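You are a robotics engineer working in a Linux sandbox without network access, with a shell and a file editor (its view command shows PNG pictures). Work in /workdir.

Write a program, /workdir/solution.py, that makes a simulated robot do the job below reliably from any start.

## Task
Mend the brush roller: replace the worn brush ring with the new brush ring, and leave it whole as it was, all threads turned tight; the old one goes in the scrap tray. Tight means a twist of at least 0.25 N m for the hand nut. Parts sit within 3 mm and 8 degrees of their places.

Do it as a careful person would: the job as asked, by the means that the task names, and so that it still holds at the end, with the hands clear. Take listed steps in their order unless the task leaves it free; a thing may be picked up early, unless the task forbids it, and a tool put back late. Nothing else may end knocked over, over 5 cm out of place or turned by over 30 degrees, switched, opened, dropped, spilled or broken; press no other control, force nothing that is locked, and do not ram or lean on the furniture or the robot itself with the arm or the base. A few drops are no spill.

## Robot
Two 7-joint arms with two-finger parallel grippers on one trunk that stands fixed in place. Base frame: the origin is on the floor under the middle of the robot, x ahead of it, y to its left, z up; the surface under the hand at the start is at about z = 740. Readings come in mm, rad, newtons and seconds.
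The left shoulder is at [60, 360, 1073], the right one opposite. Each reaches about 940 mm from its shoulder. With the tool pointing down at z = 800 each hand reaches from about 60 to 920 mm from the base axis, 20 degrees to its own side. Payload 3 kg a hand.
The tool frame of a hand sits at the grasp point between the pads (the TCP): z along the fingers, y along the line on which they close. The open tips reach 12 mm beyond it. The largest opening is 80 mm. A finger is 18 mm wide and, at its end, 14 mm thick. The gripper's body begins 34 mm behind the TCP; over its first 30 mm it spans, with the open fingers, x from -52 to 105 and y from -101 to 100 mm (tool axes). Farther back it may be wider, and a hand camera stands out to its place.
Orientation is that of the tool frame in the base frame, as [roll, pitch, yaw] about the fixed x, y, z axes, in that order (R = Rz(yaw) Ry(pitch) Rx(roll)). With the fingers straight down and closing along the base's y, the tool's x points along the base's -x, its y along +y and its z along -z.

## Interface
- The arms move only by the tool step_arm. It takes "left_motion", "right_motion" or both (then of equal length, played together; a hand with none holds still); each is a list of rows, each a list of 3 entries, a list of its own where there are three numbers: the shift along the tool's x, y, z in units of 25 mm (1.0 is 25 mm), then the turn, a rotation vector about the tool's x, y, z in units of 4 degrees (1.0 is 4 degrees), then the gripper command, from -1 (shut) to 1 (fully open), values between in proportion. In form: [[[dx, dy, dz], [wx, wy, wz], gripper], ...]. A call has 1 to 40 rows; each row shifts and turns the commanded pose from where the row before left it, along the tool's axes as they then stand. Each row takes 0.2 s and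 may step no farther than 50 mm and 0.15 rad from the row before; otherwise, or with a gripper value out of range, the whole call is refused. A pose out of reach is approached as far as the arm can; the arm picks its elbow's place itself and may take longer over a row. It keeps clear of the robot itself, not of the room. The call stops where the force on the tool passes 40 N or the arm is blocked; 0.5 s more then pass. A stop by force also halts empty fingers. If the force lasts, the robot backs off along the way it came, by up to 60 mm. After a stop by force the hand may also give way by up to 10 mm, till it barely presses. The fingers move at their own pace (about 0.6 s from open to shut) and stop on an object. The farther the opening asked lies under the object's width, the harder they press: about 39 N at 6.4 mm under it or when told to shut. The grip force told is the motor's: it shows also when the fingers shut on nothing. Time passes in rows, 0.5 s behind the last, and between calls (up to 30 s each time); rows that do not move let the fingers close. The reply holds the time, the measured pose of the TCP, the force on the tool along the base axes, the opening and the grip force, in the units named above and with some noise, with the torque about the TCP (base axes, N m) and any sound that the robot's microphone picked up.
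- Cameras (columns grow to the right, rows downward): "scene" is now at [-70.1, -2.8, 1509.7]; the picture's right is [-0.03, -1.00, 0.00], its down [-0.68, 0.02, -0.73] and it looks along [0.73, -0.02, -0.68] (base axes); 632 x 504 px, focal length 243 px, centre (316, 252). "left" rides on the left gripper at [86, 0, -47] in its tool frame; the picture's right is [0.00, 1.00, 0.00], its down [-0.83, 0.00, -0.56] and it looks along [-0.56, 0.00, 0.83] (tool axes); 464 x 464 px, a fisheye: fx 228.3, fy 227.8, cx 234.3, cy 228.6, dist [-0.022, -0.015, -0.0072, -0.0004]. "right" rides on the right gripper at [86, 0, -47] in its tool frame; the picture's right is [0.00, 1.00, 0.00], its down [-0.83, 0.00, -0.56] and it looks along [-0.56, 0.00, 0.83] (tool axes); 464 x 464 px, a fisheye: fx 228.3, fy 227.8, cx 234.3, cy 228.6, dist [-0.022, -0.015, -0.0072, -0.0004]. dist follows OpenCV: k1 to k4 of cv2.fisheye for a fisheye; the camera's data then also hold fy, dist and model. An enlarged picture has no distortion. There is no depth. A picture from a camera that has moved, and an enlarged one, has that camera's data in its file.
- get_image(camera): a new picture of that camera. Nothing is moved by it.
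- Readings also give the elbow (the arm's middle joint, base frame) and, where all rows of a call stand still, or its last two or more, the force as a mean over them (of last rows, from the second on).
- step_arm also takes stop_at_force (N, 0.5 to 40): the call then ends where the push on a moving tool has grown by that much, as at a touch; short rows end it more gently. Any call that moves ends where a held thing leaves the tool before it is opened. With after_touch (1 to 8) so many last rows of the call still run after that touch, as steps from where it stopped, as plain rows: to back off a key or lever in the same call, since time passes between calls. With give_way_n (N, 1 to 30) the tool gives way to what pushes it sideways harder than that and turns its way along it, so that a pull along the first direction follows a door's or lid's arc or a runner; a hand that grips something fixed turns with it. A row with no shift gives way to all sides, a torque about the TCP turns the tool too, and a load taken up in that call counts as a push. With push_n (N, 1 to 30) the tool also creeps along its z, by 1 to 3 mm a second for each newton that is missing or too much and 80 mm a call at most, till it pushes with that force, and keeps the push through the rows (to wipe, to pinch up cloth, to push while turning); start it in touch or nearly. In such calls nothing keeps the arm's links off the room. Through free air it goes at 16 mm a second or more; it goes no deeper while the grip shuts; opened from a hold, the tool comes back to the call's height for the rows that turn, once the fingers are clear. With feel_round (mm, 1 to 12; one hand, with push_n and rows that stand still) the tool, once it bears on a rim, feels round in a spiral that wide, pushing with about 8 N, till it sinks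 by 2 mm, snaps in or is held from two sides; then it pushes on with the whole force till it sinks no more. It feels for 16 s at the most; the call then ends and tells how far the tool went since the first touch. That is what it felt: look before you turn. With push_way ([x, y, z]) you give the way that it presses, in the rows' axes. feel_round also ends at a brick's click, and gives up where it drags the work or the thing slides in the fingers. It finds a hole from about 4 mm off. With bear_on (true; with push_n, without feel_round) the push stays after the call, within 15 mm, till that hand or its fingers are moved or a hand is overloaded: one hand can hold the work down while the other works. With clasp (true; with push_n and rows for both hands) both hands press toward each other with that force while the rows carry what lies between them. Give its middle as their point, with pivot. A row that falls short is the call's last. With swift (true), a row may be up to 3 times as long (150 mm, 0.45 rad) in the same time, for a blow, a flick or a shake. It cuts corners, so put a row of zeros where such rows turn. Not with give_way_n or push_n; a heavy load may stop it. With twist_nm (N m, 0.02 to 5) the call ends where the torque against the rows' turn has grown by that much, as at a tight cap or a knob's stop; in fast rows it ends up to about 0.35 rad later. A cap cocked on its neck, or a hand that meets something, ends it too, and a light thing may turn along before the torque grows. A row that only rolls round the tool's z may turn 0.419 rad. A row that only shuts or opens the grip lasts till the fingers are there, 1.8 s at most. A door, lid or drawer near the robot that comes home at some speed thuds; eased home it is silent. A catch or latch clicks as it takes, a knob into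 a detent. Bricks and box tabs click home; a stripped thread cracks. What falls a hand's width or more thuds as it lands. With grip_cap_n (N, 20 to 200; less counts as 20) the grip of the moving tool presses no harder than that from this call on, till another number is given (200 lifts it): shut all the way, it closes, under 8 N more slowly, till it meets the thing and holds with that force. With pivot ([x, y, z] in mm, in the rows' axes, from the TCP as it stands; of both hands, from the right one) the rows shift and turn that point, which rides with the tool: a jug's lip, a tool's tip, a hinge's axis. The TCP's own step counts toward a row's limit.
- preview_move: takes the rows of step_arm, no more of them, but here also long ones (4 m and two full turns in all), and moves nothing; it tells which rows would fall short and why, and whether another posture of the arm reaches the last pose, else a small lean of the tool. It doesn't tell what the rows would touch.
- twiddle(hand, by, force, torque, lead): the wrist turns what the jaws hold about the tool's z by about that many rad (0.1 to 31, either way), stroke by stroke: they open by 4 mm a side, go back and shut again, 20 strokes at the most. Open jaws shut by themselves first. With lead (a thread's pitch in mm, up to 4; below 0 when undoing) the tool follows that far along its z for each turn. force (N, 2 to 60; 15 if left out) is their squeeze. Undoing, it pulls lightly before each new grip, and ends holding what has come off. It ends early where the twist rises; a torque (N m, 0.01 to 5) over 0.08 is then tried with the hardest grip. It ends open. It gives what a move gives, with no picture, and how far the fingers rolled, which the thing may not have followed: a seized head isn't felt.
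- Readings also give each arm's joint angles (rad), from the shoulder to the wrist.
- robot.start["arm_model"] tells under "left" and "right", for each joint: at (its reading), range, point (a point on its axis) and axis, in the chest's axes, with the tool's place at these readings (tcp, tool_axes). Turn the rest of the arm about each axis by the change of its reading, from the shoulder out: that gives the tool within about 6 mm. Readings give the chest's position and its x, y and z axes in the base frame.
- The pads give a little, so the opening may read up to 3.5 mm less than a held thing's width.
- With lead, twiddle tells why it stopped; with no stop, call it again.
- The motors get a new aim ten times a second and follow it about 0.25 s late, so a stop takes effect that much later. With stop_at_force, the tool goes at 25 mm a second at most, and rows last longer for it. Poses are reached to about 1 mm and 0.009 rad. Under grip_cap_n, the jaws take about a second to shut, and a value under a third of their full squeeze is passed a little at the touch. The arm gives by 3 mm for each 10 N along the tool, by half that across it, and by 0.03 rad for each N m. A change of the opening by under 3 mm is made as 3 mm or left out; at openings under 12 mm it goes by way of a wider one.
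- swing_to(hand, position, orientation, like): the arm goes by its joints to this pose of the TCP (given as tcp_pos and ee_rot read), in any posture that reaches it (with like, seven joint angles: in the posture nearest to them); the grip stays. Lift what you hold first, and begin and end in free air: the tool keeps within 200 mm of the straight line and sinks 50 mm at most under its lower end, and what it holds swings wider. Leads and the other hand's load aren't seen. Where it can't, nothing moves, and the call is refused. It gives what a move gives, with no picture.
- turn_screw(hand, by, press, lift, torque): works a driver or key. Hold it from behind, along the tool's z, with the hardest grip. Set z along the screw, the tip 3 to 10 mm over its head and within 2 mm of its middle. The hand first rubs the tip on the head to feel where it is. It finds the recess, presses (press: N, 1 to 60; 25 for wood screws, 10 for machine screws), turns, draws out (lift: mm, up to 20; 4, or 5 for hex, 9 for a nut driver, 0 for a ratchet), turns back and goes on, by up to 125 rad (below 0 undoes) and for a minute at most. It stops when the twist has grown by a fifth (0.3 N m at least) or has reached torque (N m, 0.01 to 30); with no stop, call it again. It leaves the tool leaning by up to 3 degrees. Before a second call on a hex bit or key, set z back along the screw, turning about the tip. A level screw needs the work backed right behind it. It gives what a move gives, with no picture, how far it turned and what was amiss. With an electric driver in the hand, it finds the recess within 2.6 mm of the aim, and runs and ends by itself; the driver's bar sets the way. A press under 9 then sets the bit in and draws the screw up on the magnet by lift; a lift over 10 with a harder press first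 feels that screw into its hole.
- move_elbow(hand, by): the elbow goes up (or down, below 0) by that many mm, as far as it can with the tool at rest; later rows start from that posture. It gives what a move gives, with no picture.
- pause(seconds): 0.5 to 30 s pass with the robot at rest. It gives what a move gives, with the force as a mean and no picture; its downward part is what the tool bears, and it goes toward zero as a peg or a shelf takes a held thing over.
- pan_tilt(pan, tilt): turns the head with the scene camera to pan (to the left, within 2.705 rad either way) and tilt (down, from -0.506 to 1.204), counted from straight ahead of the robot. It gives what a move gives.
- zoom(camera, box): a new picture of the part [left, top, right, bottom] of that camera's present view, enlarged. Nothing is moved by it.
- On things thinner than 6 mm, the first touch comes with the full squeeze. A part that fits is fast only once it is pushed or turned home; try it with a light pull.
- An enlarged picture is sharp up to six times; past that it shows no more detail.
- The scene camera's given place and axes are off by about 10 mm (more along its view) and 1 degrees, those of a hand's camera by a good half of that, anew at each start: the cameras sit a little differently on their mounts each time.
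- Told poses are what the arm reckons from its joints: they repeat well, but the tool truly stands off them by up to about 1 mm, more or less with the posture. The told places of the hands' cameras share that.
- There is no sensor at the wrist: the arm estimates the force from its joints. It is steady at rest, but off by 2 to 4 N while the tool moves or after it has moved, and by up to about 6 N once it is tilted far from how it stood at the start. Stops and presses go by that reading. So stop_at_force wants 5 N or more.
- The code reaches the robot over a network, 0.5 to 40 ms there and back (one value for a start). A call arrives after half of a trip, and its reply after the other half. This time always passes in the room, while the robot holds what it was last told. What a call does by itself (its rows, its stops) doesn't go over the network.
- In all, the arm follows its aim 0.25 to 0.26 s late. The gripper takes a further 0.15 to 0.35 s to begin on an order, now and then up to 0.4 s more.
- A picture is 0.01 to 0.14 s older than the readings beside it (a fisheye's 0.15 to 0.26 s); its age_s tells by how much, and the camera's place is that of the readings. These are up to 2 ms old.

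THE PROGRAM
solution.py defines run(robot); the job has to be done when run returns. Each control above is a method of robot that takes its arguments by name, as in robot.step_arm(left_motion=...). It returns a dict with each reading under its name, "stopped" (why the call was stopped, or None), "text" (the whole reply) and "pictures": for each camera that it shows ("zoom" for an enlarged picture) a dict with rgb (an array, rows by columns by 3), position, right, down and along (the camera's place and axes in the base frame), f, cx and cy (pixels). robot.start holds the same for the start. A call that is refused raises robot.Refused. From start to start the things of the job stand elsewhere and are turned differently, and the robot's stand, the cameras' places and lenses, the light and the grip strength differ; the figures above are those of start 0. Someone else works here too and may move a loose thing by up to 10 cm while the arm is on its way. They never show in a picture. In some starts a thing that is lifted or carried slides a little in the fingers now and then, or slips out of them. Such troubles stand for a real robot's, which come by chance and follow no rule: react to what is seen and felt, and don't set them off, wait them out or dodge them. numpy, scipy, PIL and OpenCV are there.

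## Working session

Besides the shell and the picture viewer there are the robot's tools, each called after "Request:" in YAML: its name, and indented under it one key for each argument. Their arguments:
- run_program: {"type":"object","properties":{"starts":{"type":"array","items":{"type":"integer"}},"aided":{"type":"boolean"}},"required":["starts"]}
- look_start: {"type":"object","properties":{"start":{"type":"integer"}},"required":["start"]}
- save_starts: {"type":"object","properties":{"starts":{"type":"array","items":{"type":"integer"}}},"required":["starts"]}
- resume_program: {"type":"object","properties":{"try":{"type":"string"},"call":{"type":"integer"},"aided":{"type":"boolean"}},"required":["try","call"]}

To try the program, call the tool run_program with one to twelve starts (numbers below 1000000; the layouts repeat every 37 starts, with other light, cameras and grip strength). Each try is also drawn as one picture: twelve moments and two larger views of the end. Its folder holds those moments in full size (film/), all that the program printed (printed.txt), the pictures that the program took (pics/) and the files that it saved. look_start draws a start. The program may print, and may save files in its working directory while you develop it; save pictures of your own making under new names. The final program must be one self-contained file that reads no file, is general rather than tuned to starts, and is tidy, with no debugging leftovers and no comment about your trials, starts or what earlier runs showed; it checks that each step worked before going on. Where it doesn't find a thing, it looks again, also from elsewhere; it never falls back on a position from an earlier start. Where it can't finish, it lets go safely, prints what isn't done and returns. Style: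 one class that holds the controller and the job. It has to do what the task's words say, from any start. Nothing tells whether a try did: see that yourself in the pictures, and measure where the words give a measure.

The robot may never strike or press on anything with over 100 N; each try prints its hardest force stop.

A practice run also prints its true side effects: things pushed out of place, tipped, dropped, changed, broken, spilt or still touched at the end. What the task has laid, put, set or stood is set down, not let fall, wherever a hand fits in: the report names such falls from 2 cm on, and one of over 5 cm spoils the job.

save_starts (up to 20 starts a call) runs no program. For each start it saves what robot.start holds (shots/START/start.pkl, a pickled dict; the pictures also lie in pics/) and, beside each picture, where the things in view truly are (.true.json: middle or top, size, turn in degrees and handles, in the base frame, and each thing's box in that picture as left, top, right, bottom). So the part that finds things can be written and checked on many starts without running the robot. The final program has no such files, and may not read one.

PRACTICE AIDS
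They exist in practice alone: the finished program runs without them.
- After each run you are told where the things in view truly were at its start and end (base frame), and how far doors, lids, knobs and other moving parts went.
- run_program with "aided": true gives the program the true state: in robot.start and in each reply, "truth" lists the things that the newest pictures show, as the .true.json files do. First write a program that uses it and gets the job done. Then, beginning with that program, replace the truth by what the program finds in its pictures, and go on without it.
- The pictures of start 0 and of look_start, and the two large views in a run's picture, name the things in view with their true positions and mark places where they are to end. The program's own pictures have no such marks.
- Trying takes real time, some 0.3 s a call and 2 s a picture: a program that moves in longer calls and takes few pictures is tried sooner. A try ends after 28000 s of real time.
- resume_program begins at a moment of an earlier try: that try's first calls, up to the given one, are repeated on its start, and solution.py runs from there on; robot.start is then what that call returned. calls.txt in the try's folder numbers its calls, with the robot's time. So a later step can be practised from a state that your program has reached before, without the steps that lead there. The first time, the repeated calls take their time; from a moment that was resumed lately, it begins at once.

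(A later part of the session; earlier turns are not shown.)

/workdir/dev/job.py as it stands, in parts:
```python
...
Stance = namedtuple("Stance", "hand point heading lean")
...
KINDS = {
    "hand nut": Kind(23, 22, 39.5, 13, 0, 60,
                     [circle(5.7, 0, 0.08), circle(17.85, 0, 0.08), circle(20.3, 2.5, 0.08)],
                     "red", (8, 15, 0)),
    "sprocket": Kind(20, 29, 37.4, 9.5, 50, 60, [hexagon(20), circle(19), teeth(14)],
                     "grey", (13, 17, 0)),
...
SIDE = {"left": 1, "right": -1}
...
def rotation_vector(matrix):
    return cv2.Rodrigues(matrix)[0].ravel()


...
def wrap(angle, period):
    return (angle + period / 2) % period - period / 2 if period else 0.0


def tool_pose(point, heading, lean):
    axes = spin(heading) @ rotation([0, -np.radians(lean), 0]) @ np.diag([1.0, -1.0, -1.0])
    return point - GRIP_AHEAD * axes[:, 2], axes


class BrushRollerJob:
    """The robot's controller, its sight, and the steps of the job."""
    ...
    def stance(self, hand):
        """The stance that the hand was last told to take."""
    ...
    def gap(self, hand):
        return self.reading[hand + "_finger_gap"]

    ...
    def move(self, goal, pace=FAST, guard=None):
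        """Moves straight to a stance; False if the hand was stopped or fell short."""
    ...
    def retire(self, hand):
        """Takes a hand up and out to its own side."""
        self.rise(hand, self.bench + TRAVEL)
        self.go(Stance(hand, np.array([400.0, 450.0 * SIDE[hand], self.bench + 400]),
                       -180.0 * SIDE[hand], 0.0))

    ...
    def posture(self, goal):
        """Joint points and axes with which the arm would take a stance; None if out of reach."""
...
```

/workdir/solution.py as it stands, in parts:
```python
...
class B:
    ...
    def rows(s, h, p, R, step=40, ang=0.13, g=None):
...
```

```bash
cd /workdir && ls; ls runs | tail -20; cat dev/t_coarse.py; cat dev/cat.py; cat dev/rect.py
```

```text
dev
m1.png
mont.py
pics
runs
shots
solution.py
start0
v.png
002_start1
004_start0
005_start0
006_start0
007_start0
008_start0
009_start0
010_start0
011_start0
012_start0
013_start0
import sys,time,pickle,numpy as np; sys.path.insert(0,'dev')
from job import *; from coarse import truth
np.set_printoptions(precision=1,suppress=True)
class Fake:
    def __init__(s,st): s.start=st
    def get_image(s,camera): return s.start
def mk(s):
    st=pickle.load(open(f'shots/{s}/start.pkl','rb')); return BrushRollerJob(Fake(st)),st
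if __name__=='__main__':
  for s in range(37):
    j,st=mk(s); T=truth(s); t=time.time()
    v=j.snap('scene'); mid=np.array([700.,0,740]); j.learn_wood(v,mid)
    a=j.find_roller(v,mid); tr=j.find_tray(v,mid,800); r=j.find_ring(v,mid,np.array(T['roller']))
    e=a.top[:2]-T['roller'][:2] if a else 0
    f=lambda p,k,e:(f"{p.top[:2]-T[k][:2]-e} {p.score:.2f}" if p else 'NONE')
    print(s,'roller',f(a,'roller',0),'ring',f(r,'ring',e),'tray',f(tr,'tray',e),round(wrap(tr.yaw-T['tray_yaw'],90)),f'{time.time()-t:.1f}s')
import sys,cv2,numpy as np
# cat.py out ncols size files...
out=sys.argv[1];nc=int(sys.argv[2]);sz=int(sys.argv[3])
ims=[]
for f in sys.argv[4:]:
    im=cv2.imread(f); k=sz/max(im.shape[:2]); im=cv2.resize(im,None,fx=k,fy=k,interpolation=cv2.INTER_CUBIC if k>1 else cv2.INTER_AREA)
    c=np.zeros((sz,sz,3),np.uint8); c[:im.shape[0],:im.shape[1]]=im[:sz,:sz]
    cv2.putText(c,'/'.join(f.split('/')[-3::2]),(4,14),0,0.45,(0,255,255),1); ims.append(c)
while len(ims)%nc: ims.append(ims[0]*0)
cv2.imwrite(out,np.vstack([np.hstack(ims[i:i+nc]) for i in range(0,len(ims),nc)]))
import sys,json,cv2,numpy as np
def load(f):
    c=json.load(open(f[:-4]+'.json')); c['rgb']=cv2.imread(f)[...,::-1].copy()
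    for k in ('position','right','down','along'): c[k]=np.array(c[k])
    return c
def rect(c,ctr,half,step,fix=np.zeros(3)):
    R=np.column_stack([c['right'],c['down'],c['along']]); t=np.arange(-half,half,step)
    X,Y=np.meshgrid(ctr[0]+t,ctr[1]+t,indexing='ij')
    d=(np.dstack([X,Y,X*0+ctr[2]])-c['position']-R@fix)@R
    return cv2.remap(c['rgb'],(c['cx']+c['f']*d[...,0]/d[...,2]).astype('f4'),(c['cy']+c['f']*d[...,1]/d[...,2]).astype('f4'),cv2.INTER_CUBIC)
if __name__=='__main__':
    out=[]
    for f,ctr,half in [('runs/004_start0/pics/015_zoom.png',(647,44,953),30),('runs/007_start0/pics/044_zoom.png',(521,104,746),36),('runs/010_start0/pics/105_zoom.png',(645,40,930),20)]:
        st=2*half/600; im=(255*(rect(load(f),ctr,half,st)/255.)**0.6).astype('u1')[...,::-1].copy()
        for k in range(-half//5*5,half+1,5):
            p=int((k+half)/st); cv2.line(im,(p,0),(p,600),(255,255,0),1); cv2.line(im,(0,p),(600,p),(255,255,0),1)
        out.append(im)
    cv2.imwrite('v.png',np.hstack(out))
```

```bash
cd /workdir && cat > dev/wrap.py <<'EOF'


# ---------------------------------------------------------------- dev logging (not in the final file)
import time, traceback, pickle
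np.set_printoptions(precision=1, suppress=True)
TN = {"top ring": "brush ring", "new ring": "brush ring", "worn ring": "worn brush ring", "shaft": "brush roller"}


class Proxy:
    def __init__(s, robot):
        s._r = robot; s.start = robot.start; s.Refused = robot.Refused; s.n = 0; s.truth = robot.start.get("truth"); s.clock = 0; s.pic = None

    def __getattr__(s, k):
        f = getattr(s._r, k)

        def call(**kw):
            r = f(**kw); s.n += 1
            s.clock = r.get("clock", s.clock)
            if r.get("truth"): s.truth = r["truth"]
            if r.get("stopped"): print(f"   [{s.n} t={s.clock:.0f}] {k} stopped: {r['stopped']}")
            for line in r.get("text", "").split("\n"):
                if "sound" in line.lower() or "heard" in line.lower(): print(f"   [{s.n}] {line}")
            return r
        return call


def true_near(robot, name, top):
    best = None
    for t in robot.truth or []:
        if t["name"].startswith(TN.get(name, name)) and "centre" in t:
            c = np.array(t["centre"], float) + [0, 0, KINDS[name].height / 2]
            if best is None or np.linalg.norm(c - top) < np.linalg.norm(best[0] - top): best = (c, t.get("yaw"), t.get("tilt"))
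    return best


def logged(name):
    f = getattr(BrushRollerJob, name)

    def g(self, *a, **k):
        t0 = time.process_time()
        print(f"[{self.robot.n} t={self.robot.clock:.0f}] {name}", *[x for x in a if not isinstance(x, (View, Place))])
        try:
            r = f(self, *a, **k)
        except Trouble as e:
            print(f"      {name} TROUBLE {e}"); raise
        if name in ("calibrate",): print("      ->", r, "mount", self.mount_error[a[0]] * [1, 1, 1, 57.3, 57.3, 57.3], "true", true_near(self.robot, a[1], r))
        if name == "sight":
            tr = true_near(self.robot, a[1], a[2] if r is None else r.top)
            if r is None: print("      -> None; true", tr)
            else: print(f"      -> {r.top} yaw {r.yaw:.1f} tilt {r.tilt} score {r.score:.2f}", "" if tr is None else f"ERR {r.top - tr[0]} yawerr {wrap(r.yaw - (tr[1] or 0) - 90, KINDS[a[1]].period):.1f} truetilt {tr[2]}", f"cpu {time.process_time() - t0:.1f}")
        if name in ("parking_spot", "tray_grip", "leaning_heading"): print("      ->", r, f"cpu {time.process_time() - t0:.1f}")
        if name == "grasp": print("      gap", [self.gap(h) for h in SIDE])
        return r
    setattr(BrushRollerJob, name, g)


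for _n in LOGGED if "LOGGED" in dir() else ("calibrate sight grasp set_down parking_spot tray_grip undo_nut take_off scrap bring_near leaning_heading put_on do_up_nut retire inspect measure_shaft survey search recover seated lower_on regrip").split():
    if hasattr(BrushRollerJob, _n): logged(_n)


def run(robot):
    p = Proxy(robot)
    j = BrushRollerJob(p)
    try:
        j.run()
    except Exception:
        traceback.print_exc(file=__import__("sys").stdout)
    print("END", p.n, "calls, clock", p.clock, "cpu", round(time.process_time()))
EOF
cat > dev/mk.sh <<'EOF'
#!/bin/sh
cd /workdir && cat dev/job.py dev/wrap.py > solution.py && python3 -c "import solution"
EOF
chmod +x dev/mk.sh; dev/mk.sh; cat shots/0/*scene*.true.json | head -60; ls shots/0
```

```text
pics
start.pklcat: 'shots/0/*scene*.true.json': No such file or directory
```

Request:
run_program:
  starts: [0]
  aided: true

```text
start 0: the program ran to its end; ended at 958 s after 300 calls; force stops 0; side effects: none; picture: runs/014_start0/film.png
truly, at the start (base frame, mm): brush ring middle [647.0, 40.0, 790.0], turned -90.0 degrees; brush ring middle [732.0, 191.0, 756.0], turned 142.0 degrees; brush ring middle [647.0, 40.0, 878.0], turned -90.0 degrees; end disc middle [647.0, 40.0, 902.0], turned -90.0 degrees; sprocket middle [647.0, 40.0, 920.0], turned -90.0 degrees; hand nut middle [647.0, 40.0, 941.0], turned -90.0 degrees; worn brush ring middle [647.0, 40.0, 834.0], turned -90.0 degrees; scrap tray top [665.0, -179.0, 744.0], turned -111.0 degrees; soft finger middle [666.0, 508.0, 797.0], turned -90.0 degrees; scrap tray middle [665.0, -179.0, 757.0], turned -111.0 degrees
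truly, at the end (base frame, mm): brush ring middle [647.0, 40.0, 790.0], turned -90.0 degrees; brush ring middle [647.0, 40.0, 834.0], turned 150.0 degrees; brush ring middle [647.0, 40.0, 878.0], turned -90.0 degrees; end disc middle [648.0, 41.0, 902.0], turned -90.0 degrees; sprocket middle [647.0, 40.0, 920.0], turned -90.0 degrees; hand nut middle [647.0, 40.0, 941.0], turned -157.0 degrees; worn brush ring middle [660.0, -184.0, 760.0], turned -90.0 degrees; scrap tray top [665.0, -179.0, 744.0], turned -111.0 degrees; air elbow middle [571.0, 532.0, 764.0], turned -90.0 degrees; air elbow middle [571.0, 580.0, 764.0], turned -90.0 degrees; soft finger middle [666.0, 508.0, 797.0], turned -90.0 degrees; soft finger middle [666.0, 566.0, 797.0], turned -90.0 degrees
 -90.0 50
[245 t=680] sight left end disc [507.5 140.5 754.8]
      -> [508.2 141.7 754.8] yaw 0.0 tilt [0. 0.] score 0.86 ERR [ 0.2  0.7 -1.2] yawerr 0.0 truetilt 0 cpu 0.1
[246 t=680] leaning_heading end disc
      -> -90.0 cpu 0.0
[246 t=680] grasp end disc left -90.0 50
      gap [37.8, 63.2]
[253 t=694] sight left end disc [ 647.7   40.5 1000. ] 8 xyzwt
      -> [ 648.6   40.5 1001.1] yaw 0.0 tilt [-0.  -0.4] score 0.74 ERR [0.6 0.5 0.1] yawerr 0.0 truetilt 0 cpu 0.1
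[260 t=707] sight left end disc [647.7  40.5 908.8] 4 xyzw
      -> [648.1  40.8 908.8] yaw 0.0 tilt [0. 0.] score 0.75 ERR [ 0.1 -0.2 -1.2] yawerr 0.0 truetilt 0 cpu 0.1
[261 t=707] put_on sprocket
[261 t=707] leaning_heading sprocket
      -> -89.93698717383288 cpu 0.0
[261 t=707] inspect sprocket left -89.93698717383288 50
[263 t=712] sight left sprocket [427.5  60.5 758.8]
      -> [428.   60.1 758.8] yaw 0.2 tilt [0. 0.] score 0.80 ERR [ 0.   0.1 -1.2] yawerr 0.2 truetilt 0 cpu 0.2
[264 t=712] leaning_heading sprocket
      -> -89.83813875944676 cpu 0.0
[264 t=712] grasp sprocket left -89.83813875944676 50
      gap [37.0, 63.2]
[271 t=726] sight left sprocket [ 647.7   40.5 1000.5] 8 xyzwt
      -> [ 648.2   40.5 1002.5] yaw 0.0 tilt [0.8 0.2] score 0.72 ERR [1.2 0.5 0.5] yawerr 0.0 truetilt 0 cpu 0.2
   [276 t=735] step_arm stopped: stopped in row 4 (left hand): the force on the tool changed by as much as was asked; the commanded pose now lies on the row's line, as far along as the tool got
[278 t=738] sight left sprocket [647.7  40.5 928.8] 4 xyzw
      -> [647.5  40.9 931.1] yaw 0.0 tilt [0. 0.] score 0.95 ERR [0.5 0.9 1.1] yawerr 0.0 truetilt 0 cpu 0.2
[279 t=738] do_up_nut
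[279 t=738] inspect hand nut left -180.0 0
[281 t=746] sight left hand nut [507.5  40.5 761.8]
      -> [509.1  40.2 761.8] yaw -3.2 tilt [0. 0.] score 0.65 ERR [ 0.1  1.2 -0.7] yawerr -0.2 truetilt 0 cpu 0.1
[282 t=746] grasp hand nut left -183.2197874859853 0
      gap [40.2, 63.2]
   [292 t=766] step_arm stopped: stopped in row 14 (left hand): the force on the tool changed by as much as was asked; the commanded pose now lies on the row's line, as far along as the tool got
   [295 t=950] twiddle stopped: the twist at the wrist rose to the torque asked for
[296 t=951] sight left hand nut [647.7  40.5 951.8] 4 xyzw
      -> [648.4  38.5 949.2] yaw -7.4 tilt [0. 0.] score 0.81 ERR [ 1.4 -1.5 -3.3] yawerr -0.4 truetilt 0 cpu 0.1
[297 t=951] retire left
[299 t=957] retire right
END 300 calls, clock 957.9 cpu 19
```

View /workdir/runs/014_start0/film.png

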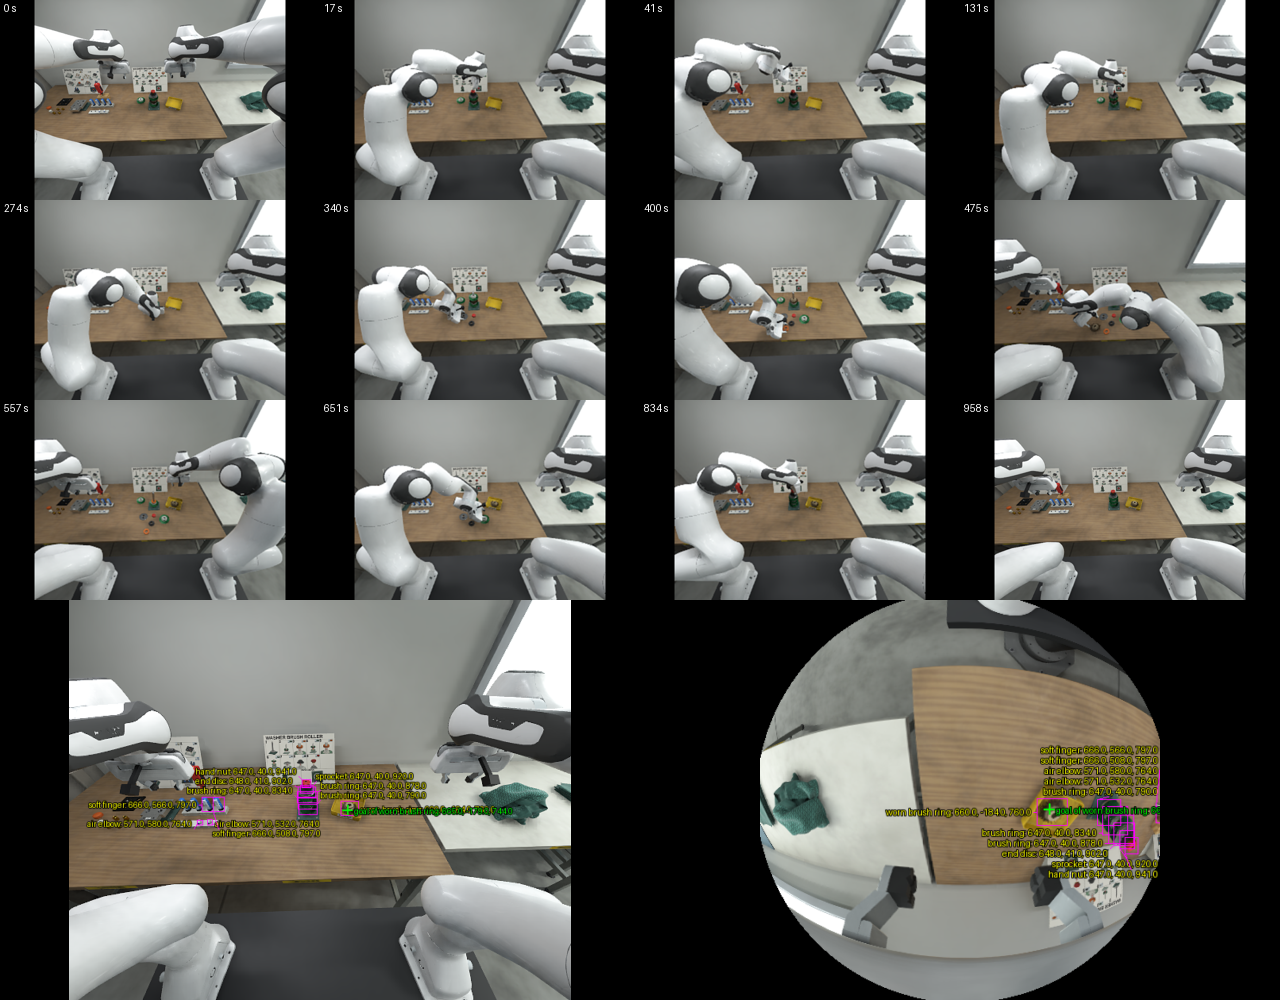

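```bash
cd /workdir && cut -c1-200 runs/014_start0/printed.txt | head -150
```

```text
[0 t=0] survey
[1 t=0] retire right
[2 t=5] calibrate left hand nut [656.  44. 953.]
      -> [647.5  40.5 951.8] mount [-6.7  4.   4.4 -0.2  0.1 -0.1] true (array([647. ,  40. , 952.5]), -90.0, 0)
[29 t=43] undo_nut
[32 t=55] sight left hand nut [647.5  40.5 951.8]
      -> [648.   40.4 951.8] yaw 0.2 tilt [0. 0.] score 0.65 ERR [ 1.   0.4 -0.7] yawerr 0.2 truetilt 0 cpu 0.2
   [37 t=259] twiddle stopped: it has come off its thread and is still held
[39 t=262] parking_spot hand nut 0
      -> (array([507.5,  40.5, 761.8]), 'left', -180.0, 0) cpu 0.0
[39 t=262] set_down hand nut [507.5  40.5 761.8] left -180.0 0
[46 t=278] take_off sprocket
[48 t=286] sight left sprocket [648.   40.4 928.8]
      -> [647.2  40.4 928.8] yaw 0.1 tilt [0. 0.] score 0.81 ERR [ 0.2  0.4 -1.2] yawerr 0.1 truetilt 0 cpu 0.2
[49 t=286] parking_spot sprocket 50 ()
      -> (array([427.5,  60.5, 758.8]), 'left', -90.0, 50) cpu 0.0
[49 t=286] grasp sprocket left -90.0 50
      gap [37.0, 80.0]
[56 t=298] set_down sprocket [427.5  60.5 758.8] left -90.0 50 0.08112706405202985
[62 t=311] take_off end disc
[64 t=316] sight left end disc [648.   40.4 908.8]
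      -> [647.3  39.5 908.8] yaw 0.0 tilt [0. 0.] score 0.76 ERR [ 0.3 -0.5 -1.2] yawerr 0.0 truetilt 0 cpu 0.1
[65 t=316] parking_spot end disc 50 ()
      -> (array([507.5, 140.5, 754.8]), 'left', -90.0, 50) cpu 0.0
[65 t=316] grasp end disc left -90.0 50
      gap [37.5, 80.0]
[72 t=330] set_down end disc [507.5 140.5 754.8] left -90.0 50 0.0
   [76 t=339] step_arm stopped: stopped in row 7 (left hand): the force on the tool changed by as much as was asked; the commanded pose now lies on the row's line, as far along as the tool got
[78 t=342] take_off top ring
[80 t=347] sight left top ring [648.   40.4 892.8]
      -> [647.5  40.6 892.8] yaw 0.6 tilt [0. 0.] score 0.71 ERR [ 0.5  0.6 -1.2] yawerr 0.6 truetilt 0 cpu 0.3
[81 t=347] parking_spot top ring 55 ()
      -> (array([467.5, -59.5, 770.8]), 'left', -90.0, 55) cpu 0.0
[81 t=347] grasp top ring left -90.0 55
      gap [41.2, 80.0]
[88 t=361] set_down top ring [467.5 -59.5 770.8] left -90.0 55 0.5558103827872429
[94 t=374] take_off spacer
[96 t=379] sight left spacer [648.   40.4 860.8]
      -> [647.1  40.4 860.8] yaw 0.0 tilt [0. 0.] score 0.47 ERR [ 0.1  0.4 -1.2] yawerr 0.0 truetilt 0 cpu 0.1
[97 t=379] parking_spot spacer 50 ()
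      -> (array([347.5, 100.5, 750.8]), 'left', -90.0, 50) cpu 0.0
[97 t=379] grasp spacer left -90.0 50
      gap [49.0, 80.0]
[104 t=394] set_down spacer [347.5 100.5 750.8] left -90.0 50 0.0
   [108 t=405] step_arm stopped: stopped in row 7 (left hand): the force on the tool changed by as much as was asked; the commanded pose now lies on the row's line, as far along as the tool got
[110 t=408] take_off worn ring
[112 t=414] sight left worn ring [648.   40.4 848.8]
      -> [647.1  40.4 848.8] yaw 7.5 tilt [0. 0.] score 0.65 ERR [ 0.1  0.4 -1.2] yawerr 7.5 truetilt 0 cpu 0.3
[113 t=414] tray_grip
      -> ('right', 180, 0) cpu 0.0
[113 t=414] parking_spot worn ring 62 ['right']
      -> (array([387.5, 200.5, 770.8]), 'left', -90.0, 62) cpu 0.0
[113 t=414] grasp worn ring left -90.0 62
      gap [41.2, 80.0]
[120 t=430] set_down worn ring [387.5 200.5 770.8] left -90.0 62 7.457345984320057
[126 t=444] measure_shaft
[129 t=451] sight left shaft [648.   40.4 948.8] 5
      -> [647.7  40.5 948.8] yaw 0.0 tilt [0. 0.] score 0.90  cpu 0.1
[130 t=451] scrap
[131 t=451] tray_grip
      -> ('right', 180, 0) cpu 0.0
[131 t=451] inspect worn ring right 180 0
[131 t=451] retire left
[133 t=458] calibrate right worn ring [387.5 200.5 770.8]
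      -> [387.8 199.2 771.4] mount [-7.3 -4.4  1.2 -0.4 -0.2 -0.8] true (array([388., 201., 772.]), -90.0, 0)
[169 t=527] sight right worn ring [387.8 199.2 770.8]
      -> [388.2 199.4 770.8] yaw 0.5 tilt [0. 0.] score 0.69 ERR [ 0.2 -1.6 -1.2] yawerr 0.5 truetilt 0 cpu 0.3
[170 t=527] grasp worn ring right 180 0
      gap [63.2, 41.2]
[179 t=544] set_down worn ring [ 659.5 -183.5  774.8] right 180 0
[185 t=555] put_on new ring
[185 t=555] leaning_heading new ring
      -> -90.0181142378849 cpu 0.0
[185 t=555] inspect new ring left -90.0181142378849 62
[185 t=555] retire right
[189 t=569] sight left new ring [731.5 184.5 770.8]
      -> [731.8 191.4 770.8] yaw -8.3 tilt [0. 0.] score 0.86 ERR [-0.2  0.4 -1.2] yawerr -0.3 truetilt 0 cpu 0.3
[190 t=569] leaning_heading new ring
      -> -98.27238182070738 cpu 0.0
[190 t=569] grasp new ring left -98.27238182070738 62
      gap [41.2, 63.2]
[197 t=586] sight left new ring [647.7  40.5 999.3] 8 xyzwt
      -> [ 648.4   40.5 1001.7] yaw 0.7 tilt [ 0.5 -0.1] score 0.74 ERR [0.4 0.5 0.7] yawerr 0.7 truetilt 0 cpu 0.3
[204 t=602] sight left new ring [647.7  40.5 848.8] 4 xyzw
      -> [647.2  39.6 851.2] yaw -18.7 tilt [0. 0.] score 0.76 ERR [ 0.2 -0.4  1.2] yawerr -18.7 truetilt 0 cpu 0.3
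[205 t=602] put_on spacer
[205 t=602] leaning_heading spacer
      -> -90.0 cpu 0.0
[205 t=602] inspect spacer left -90.0 50
[208 t=609] sight left spacer [347.5 100.5 750.8]
      -> [348.1 101.2 750.8] yaw 0.0 tilt [0. 0.] score 0.94 ERR [ 0.1  0.2 -1.2] yawerr 0.0 truetilt 0 cpu 0.1
[209 t=609] leaning_heading spacer
      -> -90.0 cpu 0.0
[209 t=609] grasp spacer left -90.0 50
      gap [49.0, 63.2]
[216 t=624] sight left spacer [647.7  40.5 999.5] 8 xyzwt
      -> [ 649.5   40.2 1001. ] yaw 0.0 tilt [ 0.3 -0.8] score 0.84 ERR [ 0.5  0.2 -0. ] yawerr 0.0 truetilt 0 cpu 0.1
[223 t=640] sight left spacer [647.7  40.5 860.8] 4 xyzw
      -> [647.7  41.1 861.9] yaw 0.0 tilt [0. 0.] score 0.55 ERR [ 0.7  0.1 -0.1] yawerr 0.0 truetilt 0 cpu 0.1
[224 t=640] put_on top ring
[224 t=640] leaning_heading top ring
      -> -89.46230385509767 cpu 0.0
[224 t=640] inspect top ring left -89.46230385509767 55
[226 t=645] sight left top ring [467.5 -59.5 770.8]
      -> [467.2 -58.9 770.8] yaw 0.1 tilt [0. 0.] score 0.75 ERR [ 0.2  1.1 -1.2] yawerr 0.1 truetilt 0 cpu 0.3
[227 t=645] leaning_heading top ring
      -> -89.95692763069553 cpu 0.0
[227 t=645] grasp top ring left -89.95692763069553 55
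      gap [41.0, 63.2]
[235 t=661] sight left top ring [647.7  40.5 999.4] 8 xyzwt
      -> [ 649.1   40.  1001. ] yaw -0.1 tilt [ 0.  -0.2] score 0.75 ERR [1.1 0.  1. ] yawerr -0.1 truetilt 0 cpu 0.3
   [240 t=672] step_arm stopped: stopped in row 4 (left hand): the force on the tool changed by as much as was asked; the commanded pose now lies on the row's line, as far along as the tool got
[242 t=675] sight left top ring [647.7  40.5 892.8] 4 xyzw
      -> [647.2  40.5 895.1] yaw 0.4 tilt [0. 0.] score 0.77 ERR [0.2 0.5 1.1] yawerr 0.4 truetilt 0 cpu 0.3
[243 t=675] put_on end disc
[243 t=675] leaning_heading end disc
      -> -90.0 cpu 0.0
[243 t=675] inspect end disc left -90.0 50
[245 t=680] sight left end disc [507.5 140.5 754.8]
      -> [508.2 141.7 754.8] yaw 0.0 tilt [0. 0.] score 0.86 ERR [ 0.2  0.7 -1.2] yawerr 0.0 truetilt 0 cpu 0.1
[246 t=680] leaning_heading end disc
      -> -90.0 cpu 0.0
[246 t=680] grasp end disc left -90.0 50
      gap [37.8, 63.2]
[253 t=694] sight left end disc [ 647.7   40.5 1000. ] 8 xyzwt
      -> [ 648.6   40.5 1001.1] yaw 0.0 tilt [-0.  -0.4] score 0.74 ERR [0.6 0.5 0.1] yawerr 0.0 truetilt 0 cpu 0.1
[260 t=707] sight left end disc [647.7  40.5 908.8] 4 xyzw
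      -> [648.1  40.8 908.8] yaw 0.0 tilt [0. 0.] score 0.75 ERR [ 0.1 -0.2 -1.2] yawerr 0.0 truetilt 0 cpu 0.1
[261 t=707] put_on sprocket
[261 t=707] leaning_heading sprocket
      -> -89.93698717383288 cpu 0.0
[261 t=707] inspect sprocket left -89.93698717383288 50
[263 t=712] sight left sprocket [427.5  60.5 758.8]
      -> [428.   60.1 758.8] yaw 0.2 tilt [0. 0.] score 0.80 ERR [ 0.   0.1 -1.2] yawerr 0.2 truetilt 0 cpu 0.2
[264 t=712] leaning_heading sprocket
      -> -89.83813875944676 cpu 0.0
[264 t=712] grasp sprocket left -89.83813875944676 50
      gap [37.0, 63.2]
[271 t=726] sight left sprocket [ 647.7   40.5 1000.5] 8 xyzwt
      -> [ 648.2   40.5 1002.5] yaw 0.0 tilt [0.8 0.2] score 0.72 ERR [1.2 0.5 0.5] yawerr 0.0 truetilt 0 cpu 0.2
   [276 t=735] step_arm stopped: stopped in row 4 (left hand): the force on the tool changed by as much as was asked; the commanded pose now lies on the row's line, as far along as the tool got
[278 t=738] sight left sprocket [647.7  40.5 928.8] 4 xyzw
      -> [647.5  40.9 931.1] yaw 0.0 tilt [0. 0.] score 0.95 ERR [0.5 0.9 1.1] yawerr 0.0 truetilt 0 cpu 0.2
[279 t=738] do_up_nut
[279 t=738] inspect hand nut left -180.0 0
[281 t=746] sight left hand nut [507.5  40.5 761.8]
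      -> [509.1  40.2 761.8] yaw -3.2 tilt [0. 0.] score 0.65 ERR [ 0.1  1.2 -0.7] yawerr -0.2 truetilt 0 cpu 0.1
[282 t=746] grasp hand nut left -183.2197874859853 0
      gap [40.2, 63.2]
   [292 t=766] step_arm stopped: stopped in row 14 (left hand): the force on the tool changed by as much as was asked; the commanded pose now lies on the row's line, as far along as the tool got
```

```bash
cd /workdir
python3 - <<'EOF'
s=open('dev/wrap.py').read()
s=s.replace('np.set_printoptions(precision=1, suppress=True)\n','np.set_printoptions(precision=1, suppress=True)\n_LOG = []\n_print = print\n\n\ndef log(*a):\n    _LOG.append(" ".join(str(x) for x in a))\n\n\ndef print(*a):\n    log("PRINT", *a); _print(*a)\n\n\n')
head,tail=s.split('class Proxy:')
body,run=tail.split('def run(robot):')
body=body.replace('print(','log(')
run=run.replace('traceback.print_exc(file=__import__("sys").stdout)','print(traceback.format_exc())')+'    open("log.txt", "w").write("\\n".join(_LOG) + "\\n")\n'
open('dev/wrap.py','w').write(head+'class Proxy:'+body+'def run(robot):'+run)
EOF
dev/mk.sh; tail -15 solution.py
```

```text
for _n in LOGGED if "LOGGED" in dir() else ("calibrate sight grasp set_down parking_spot tray_grip undo_nut take_off scrap bring_near leaning_heading put_on do_up_nut retire inspect measure_shaft survey search recover seated lower_on regrip").split():
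    if hasattr(BrushRollerJob, _n): logged(_n)


def run(robot):
    p = Proxy(robot)
    j = BrushRollerJob(p)
    try:
        j.run()
    except Exception:
        print(traceback.format_exc())
    print("END", p.n, "calls, clock", p.clock, "cpu", round(time.process_time()))
    open("log.txt", "w").write("\n".join(_LOG) + "\n")
```

Request:
run_program:
  starts: [1,2,3,4,20,34]
  aided: true

```text
start 1: the program ran to its end; ended at 725 s after 268 calls; force stops 0; side effects: none; picture: runs/015_start1/film.png
truly, at the start (base frame, mm): brush ring middle [647.0, 140.0, 790.0], turned -90.0 degrees; brush ring middle [702.0, 301.0, 756.0], turned -113.0 degrees; brush ring middle [647.0, 140.0, 878.0], turned -90.0 degrees; end disc middle [647.0, 140.0, 902.0], turned -90.0 degrees; sprocket middle [647.0, 140.0, 920.0], turned -90.0 degrees; hand nut middle [647.0, 140.0, 941.0], turned -90.0 degrees; worn brush ring middle [647.0, 140.0, 834.0], turned -90.0 degrees; scrap tray top [774.0, -137.0, 744.0], turned -92.0 degrees
truly, at the end (base frame, mm): brush ring middle [647.0, 140.0, 790.0], turned -90.0 degrees; brush ring middle [647.0, 140.0, 834.0], turned -90.0 degrees; spacer middle [647.0, 141.0, 856.0], turned -75.0 degrees; brush ring middle [647.0, 141.0, 878.0], turned -90.0 degrees; end disc middle [425.0, 61.0, 748.0], turned -90.0 degrees; sprocket middle [507.0, 221.0, 750.0], turned -90.0 degrees; hand nut middle [487.0, 139.0, 751.0], turned -92.0 degrees; worn brush ring middle [769.0, -135.0, 760.0], turned -90.0 degrees; scrap tray top [774.0, -137.0, 744.0], turned -92.0 degrees; scrap tray middle [774.0, -137.0, 757.0], turned -92.0 degrees
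not done: the end disc slipped out of the fingers
END 268 calls, clock 725.0 cpu 19

start 2: the program ran to its end; ended at 247 s after 41 calls; force stops 0; side effects: hand nut is still touched; picture: runs/015_start2/film.png
truly, at the start (base frame, mm): brush ring middle [647.0, -60.0, 790.0], turned -90.0 degrees; brush ring middle [721.0, 229.0, 756.0], turned -131.0 degrees; brush ring middle [647.0, -60.0, 878.0], turned -90.0 degrees; end disc middle [647.0, -60.0, 902.0], turned -90.0 degrees; sprocket middle [647.0, -60.0, 920.0], turned -90.0 degrees; hand nut middle [647.0, -60.0, 941.0], turned -90.0 degrees; worn brush ring middle [647.0, -60.0, 834.0], turned -90.0 degrees; scrap tray top [653.0, -269.0, 744.0], turned -56.0 degrees; scrap tray middle [653.0, -269.0, 757.0], turned -56.0 degrees
truly, at the end (base frame, mm): brush ring middle [647.0, -60.0, 790.0], turned -90.0 degrees; brush ring middle [721.0, 229.0, 756.0], turned -131.0 degrees; brush ring middle [647.0, -60.0, 878.0], turned -90.0 degrees; end disc middle [647.0, -60.0, 902.0], turned -90.0 degrees; sprocket middle [647.0, -60.0, 920.0], turned -90.0 degrees; hand nut middle [647.0, -60.0, 985.0], turned -29.0 degrees; worn brush ring middle [647.0, -60.0, 834.0], turned -90.0 degrees; scrap tray top [653.0, -269.0, 744.0], turned -56.0 degrees; scrap tray middle [653.0, -269.0, 757.0], turned -56.0 degrees; leaflet middle [942.0, 47.0, 873.0], turned -85.0 degrees; air elbow middle [571.0, 432.0, 764.0], turned -90.0 degrees; air elbow middle [571.0, 480.0, 764.0], turned -90.0 degrees; soft finger middle [666.0, 466.0, 797.0], turned -90.0 degrees; soft finger middle [666.0, 408.0, 797.0], turned -90.0 degrees; screw and elbow holder middle [577.0, 500.0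, 748.0], turned -90.0 degrees; soft finger middle [666.0, 524.0, 797.0], turned -90.0 degrees
not done: there is no room to lay the hand nut
END 41 calls, clock 247.2 cpu 12

start 3: the program ran to its end; ended at 254 s after 41 calls; force stops 0; side effects: none; picture: runs/015_start3/film.png
truly, at the start (base frame, mm): brush ring middle [647.0, -260.0, 790.0], turned -90.0 degrees; brush ring middle [517.0, -126.0, 756.0], turned -76.0 degrees; brush ring middle [647.0, -260.0, 878.0], turned -90.0 degrees; end disc middle [647.0, -260.0, 902.0], turned -90.0 degrees; sprocket middle [647.0, -260.0, 920.0], turned -90.0 degrees; hand nut middle [647.0, -260.0, 941.0], turned -90.0 degrees; worn brush ring middle [647.0, -260.0, 834.0], turned -90.0 degrees; scrap tray top [718.0, -567.0, 744.0], turned -87.0 degrees
truly, at the end (base frame, mm): brush ring middle [647.0, -260.0, 790.0], turned -90.0 degrees; brush ring middle [517.0, -126.0, 756.0], turned -76.0 degrees; brush ring middle [647.0, -260.0, 878.0], turned -90.0 degrees; end disc middle [647.0, -260.0, 902.0], turned -90.0 degrees; sprocket middle [647.0, -260.0, 920.0], turned -90.0 degrees; hand nut middle [647.0, -260.0, 950.0], turned -75.0 degrees; worn brush ring middle [647.0, -260.0, 834.0], turned -90.0 degrees; scrap tray top [718.0, -567.0, 744.0], turned -87.0 degrees; leaflet middle [867.0, -152.0, 873.0], turned -86.0 degrees; scrap tray middle [718.0, -567.0, 757.0], turned -87.0 degrees; soft finger middle [666.0, 382.0, 797.0], turned -90.0 degrees; air elbow middle [571.0, 280.0, 764.0], turned -90.0 degrees
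not done: the hand nut slipped out of the fingers
END 41 calls, clock 253.5 cpu 6

start 4: the program ran to its end; ended at 242 s after 39 calls; force stops 0; side effects: hand nut is still touched; picture: runs/015_start4/film.png
truly, at the start (base frame, mm): brush ring middle [697.0, -10.0, 790.0], turned -90.0 degrees; brush ring middle [690.0, 252.0, 756.0], turned -100.0 degrees; brush ring middle [697.0, -10.0, 878.0], turned -90.0 degrees; end disc middle [697.0, -10.0, 902.0], turned -90.0 degrees; sprocket middle [697.0, -10.0, 920.0], turned -90.0 degrees; hand nut middle [697.0, -10.0, 941.0], turned -90.0 degrees; worn brush ring middle [697.0, -10.0, 834.0], turned -90.0 degrees; scrap tray top [669.0, -285.0, 744.0], turned -86.0 degrees
truly, at the end (base frame, mm): brush ring middle [697.0, -10.0, 790.0], turned -90.0 degrees; brush ring middle [690.0, 252.0, 756.0], turned -100.0 degrees; brush ring middle [697.0, -10.0, 878.0], turned -90.0 degrees; end disc middle [697.0, -10.0, 902.0], turned -90.0 degrees; sprocket middle [697.0, -10.0, 920.0], turned -90.0 degrees; hand nut middle [697.0, -10.0, 985.0], turned -52.0 degrees; worn brush ring middle [697.0, -10.0, 834.0], turned -90.0 degrees; scrap tray top [669.0, -285.0, 744.0], turned -86.0 degrees; leaflet middle [1000.0, 97.0, 873.0], turned -88.0 degrees; scrap tray middle [669.0, -285.0, 757.0], turned -86.0 degrees; air elbow middle [621.0, 482.0, 764.0], turned -90.0 degrees; air elbow middle [621.0, 530.0, 764.0], turned -90.0 degrees
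not done: there is no room to lay the hand nut
END 39 calls, clock 242.3 cpu 12

start 20: the program ran to its end; ended at 30 s after 25 calls; force stops 0; side effects: none; picture: runs/015_start20/film.png
truly, at the start (base frame, mm): brush ring middle [797.0, 90.0, 790.0], turned -90.0 degrees; brush ring middle [820.0, 215.0, 756.0], turned 124.0 degrees; brush ring middle [797.0, 90.0, 878.0], turned -90.0 degrees; end disc middle [797.0, 90.0, 902.0], turned -90.0 degrees; sprocket middle [797.0, 90.0, 920.0], turned -90.0 degrees; hand nut middle [797.0, 90.0, 941.0], turned -90.0 degrees; worn brush ring middle [797.0, 90.0, 834.0], turned -90.0 degrees; scrap tray top [775.0, -215.0, 744.0], turned -84.0 degrees
truly, at the end (base frame, mm): brush ring middle [797.0, 90.0, 790.0], turned -90.0 degrees; spacer middle [797.0, 90.0, 812.0], turned -90.0 degrees; brush ring middle [820.0, 215.0, 756.0], turned 124.0 degrees; brush ring middle [797.0, 90.0, 878.0], turned -90.0 degrees; end disc middle [797.0, 90.0, 902.0], turned -90.0 degrees; sprocket middle [797.0, 90.0, 920.0], turned -90.0 degrees; hand nut middle [797.0, 90.0, 941.0], turned -90.0 degrees; worn brush ring middle [797.0, 90.0, 834.0], turned -90.0 degrees; scrap tray top [775.0, -215.0, 744.0], turned -84.0 degrees; leaflet middle [1074.0, 198.0, 873.0], turned -82.0 degrees; scrap tray middle [775.0, -215.0, 757.0], turned -84.0 degrees
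trying again: the left hand could not get to [ 792.   88. 1002.]
trying again: the left hand could not get to [ 792.   89. 1002.]
trying again: the left hand could not get to [ 793.   89. 1002.]
not done: the left hand could not get to [ 793.   88. 1002.]
END 25 calls, clock 30.0 cpu 3

start 34: the program ran to its end; ended at 32 s after 22 calls; force stops 0; side effects: none; picture: runs/015_start34/film.png
truly, at the start (base frame, mm): brush ring middle [797.0, 90.0, 790.0], turned -90.0 degrees; brush ring middle [848.0, 214.0, 756.0], turned -1.0 degrees; brush ring middle [797.0, 90.0, 878.0], turned -90.0 degrees; end disc middle [797.0, 90.0, 902.0], turned -90.0 degrees; sprocket middle [797.0, 90.0, 920.0], turned -90.0 degrees; hand nut middle [797.0, 90.0, 941.0], turned -90.0 degrees; worn brush ring middle [797.0, 90.0, 834.0], turned -90.0 degrees; scrap tray top [808.0, -114.0, 744.0], turned -117.0 degrees
truly, at the end (base frame, mm): brush ring middle [797.0, 90.0, 790.0], turned -90.0 degrees; spacer middle [797.0, 90.0, 812.0], turned -90.0 degrees; brush ring middle [848.0, 214.0, 756.0], turned -1.0 degrees; brush ring middle [797.0, 90.0, 878.0], turned -90.0 degrees; end disc middle [797.0, 90.0, 902.0], turned -90.0 degrees; sprocket middle [797.0, 90.0, 920.0], turned -90.0 degrees; hand nut middle [797.0, 90.0, 941.0], turned -90.0 degrees; worn brush ring middle [797.0, 90.0, 834.0], turned -90.0 degrees; scrap tray top [808.0, -114.0, 744.0], turned -117.0 degrees; scrap tray middle [808.0, -114.0, 757.0], turned -117.0 degrees; leaflet middle [1131.0, 32.0, 873.0], turned -89.0 degrees
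trying again: the left hand could not get to [ 787.   87. 1002.]
trying again: the left hand could not get to [ 804.   80. 1013.]
trying again: the left hand could not get to [ 787.   87. 1002.]
not done: the left hand could not get to [ 787.   86. 1002.]
END 22 calls, clock 32.0 cpu 2
```

```bash
cd /workdir; ls runs/015_start1; tail -12 runs/015_start1/log.txt | cut -c1-220; echo; cat runs/015_start3/log.txt | cut -c1-220; echo; cat runs/015_start20/log.txt | cut -c1-260; tail -8 runs/015_start1/calls.txt | cut -c1-250
```

```text
calls.txt
film
film.png
log.txt
pics
printed.txt
solution.py
      -> -90.0 cpu 0.0
[259 t=710] inspect end disc left -90.0 50
[261 t=716] sight left end disc [426.1  59.9 756.3]
      -> [425.5  61.  756.3] yaw 0.0 tilt [0. 0.] score 0.79 ERR [-0.5 -0.   0.3] yawerr 0.0 truetilt 0 cpu 0.1
[262 t=716] leaning_heading end disc
      -> -90.0 cpu 0.0
[262 t=716] grasp end disc left -90.0 50
      gap [37.7, 63.4]
   [268 t=725] step_arm stopped: stopped in row 4 (left hand): the held thing left the tool; the commanded pose is now the measured one
      put_on TROUBLE the end disc slipped out of the fingers
PRINT not done: the end disc slipped out of the fingers
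PRINT END 268 calls, clock 725.0 cpu 19

[0 t=0] survey
[1 t=0] retire left
[2 t=6] calibrate right hand nut [ 668. -260.  953.]
      -> [ 647.7 -261.4  953. ] mount [ 0.8 -1.4  3.5  0.4 -0.1 -0.1] true (array([ 647. , -260. ,  952.5]), -90.0, 0)
[31 t=46] undo_nut
[34 t=59] sight right hand nut [ 647.7 -261.4  953. ]
      -> [ 647.4 -261.   953. ] yaw 0.4 tilt [0. 0.] score 0.49 ERR [ 0.4 -1.   0.5] yawerr 0.4 truetilt 0 cpu 0.2
   [39 t=251] twiddle stopped: it has come off its thread and is still held
   [41 t=254] step_arm stopped: stopped in row 6 (right hand): the held thing left the tool; the commanded pose is now the measured one
      undo_nut TROUBLE the hand nut slipped out of the fingers
PRINT not done: the hand nut slipped out of the fingers
PRINT END 41 calls, clock 253.5 cpu 6

[0 t=0] survey
[1 t=0] retire right
[2 t=4] calibrate left hand nut [820.  52. 953.]
      calibrate TROUBLE the left hand could not get to [ 792.   88. 1002.]
PRINT trying again: the left hand could not get to [ 792.   88. 1002.]
[7 t=11] calibrate left hand nut [820.  52. 953.]
      calibrate TROUBLE the left hand could not get to [ 792.   89. 1002.]
PRINT trying again: the left hand could not get to [ 792.   89. 1002.]
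[13 t=19] calibrate left hand nut [820.  52. 953.]
      calibrate TROUBLE the left hand could not get to [ 793.   89. 1002.]
PRINT trying again: the left hand could not get to [ 793.   89. 1002.]
[19 t=25] calibrate left hand nut [820.  52. 953.]
      calibrate TROUBLE the left hand could not get to [ 793.   88. 1002.]
PRINT not done: the left hand could not get to [ 793.   88. 1002.]
PRINT END 25 calls, clock 30.0 cpu 3
261 715.6 s step_arm
262 715.7 s zoom
263 717.0 s step_arm
264 717.9 s step_arm
265 718.8 s step_arm
266 722.2 s step_arm
267 723.7 s step_arm
268 725.0 s step_arm
```

View /workdir/runs/015_start20/film.png

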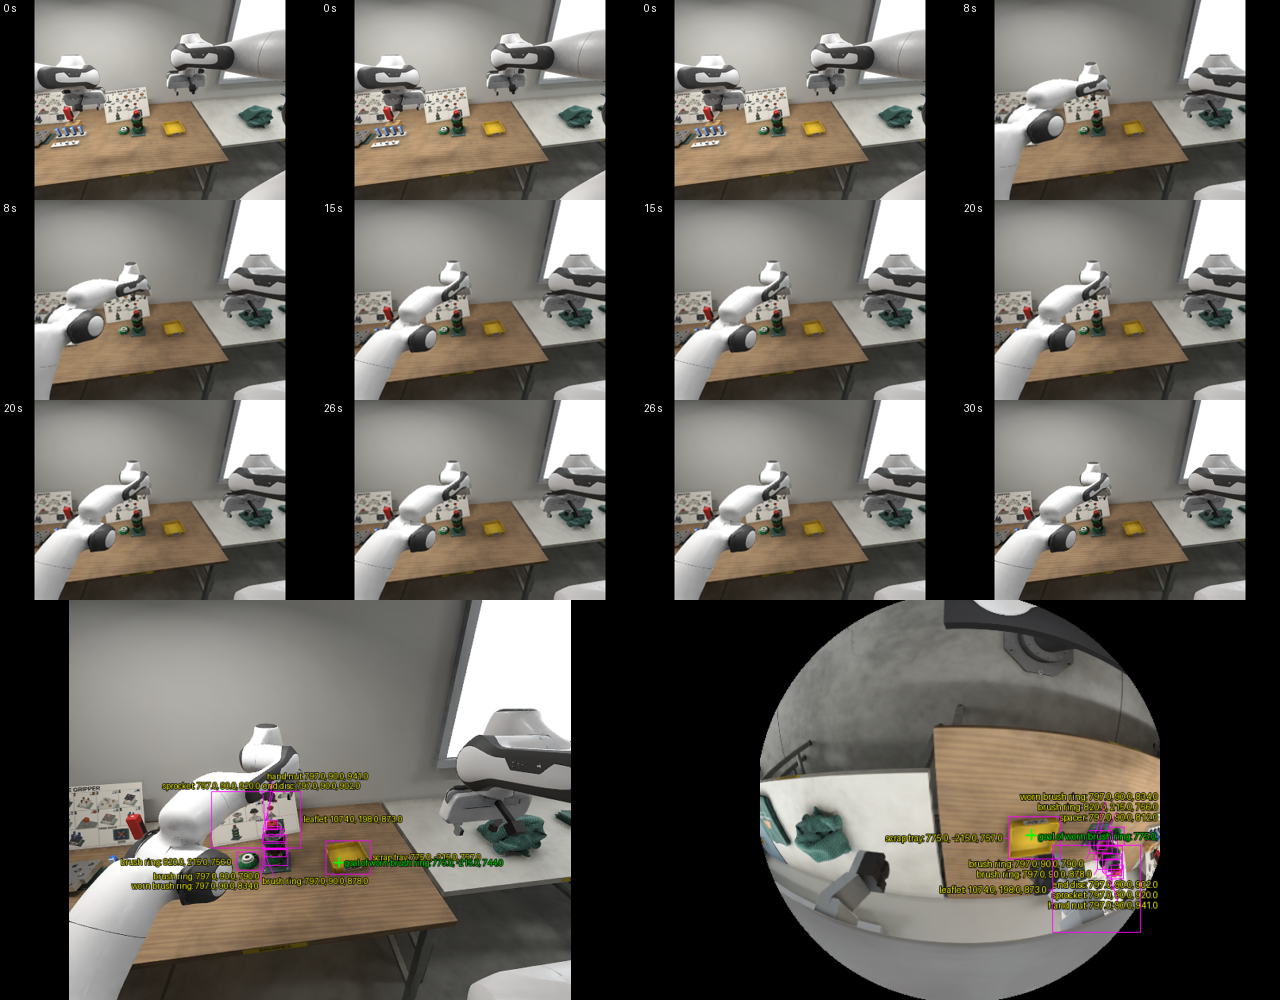

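```bash
cd /workdir && cat dev/job.py > solution.py && cat >> solution.py <<'EOF'


def run(robot):
    np.set_printoptions(precision=2, suppress=True, linewidth=200)
    j = BrushRollerJob(robot)
    out = open("log.txt", "w")
    print(np.array(robot.start["arm_model"]["left"]["range"]).T)
    print(np.array(robot.start["arm_model"]["right"]["range"]).T)
    j.retire("right")
    def preview(goal):
        start = j.stance(goal.hand); position, axes = j.aim[goal.hand]; rows = []
        for s in np.linspace(0, 1, 13)[1:]:
            pose = tool_pose(*(a + s * (b - a) for a, b in zip(start[1:], goal[1:])))
            rows.append([(axes.T @ (pose[0] - position) / 25).tolist(), (np.degrees(rotation_vector(axes.T @ pose[1])) / 4).tolist(), 1])
            position, axes = pose
        return robot.preview_move(**{goal.hand + "_motion": rows})
    seen = set()
    for heading, lean, z in [(310, 20, 1013), (260, 15, 993), (240, 35, 1043), (200, 0, 988), (180, 0, 950), (180, 0, 1002), (200, -15, 1063), (150, 20, 1023), (130, 45, 1063), (110, 35, 993), (90, 55, 1008), (90, 62, 850), (90, 62, 1002), (75, 62, 1083), (120,0,950), (240,0,950)]:
        g = Stance("left", np.array([797., 90, z]), -heading, lean)
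        r = preview(g)
        p = j.posture(g)
        k = r["text"][:25]
        if k not in seen: print({a: b for a, b in r.items() if a != "text"}, r["text"]); seen.add(k)
        ok = j.move(g._replace(point=np.array([797., 90, max(z, 1002)])))
        print(heading, lean, z, "IK", p is not None, "PREV", r["text"][:160], "| moved", ok, j.reading["stopped"], np.array(j.reading["left_joint angles"]), j.stance("left"), file=out)
        j.move(Stance("left", np.array([600., 200, 1080]), -180., 0.))
EOF
```

```text
(no output)
```

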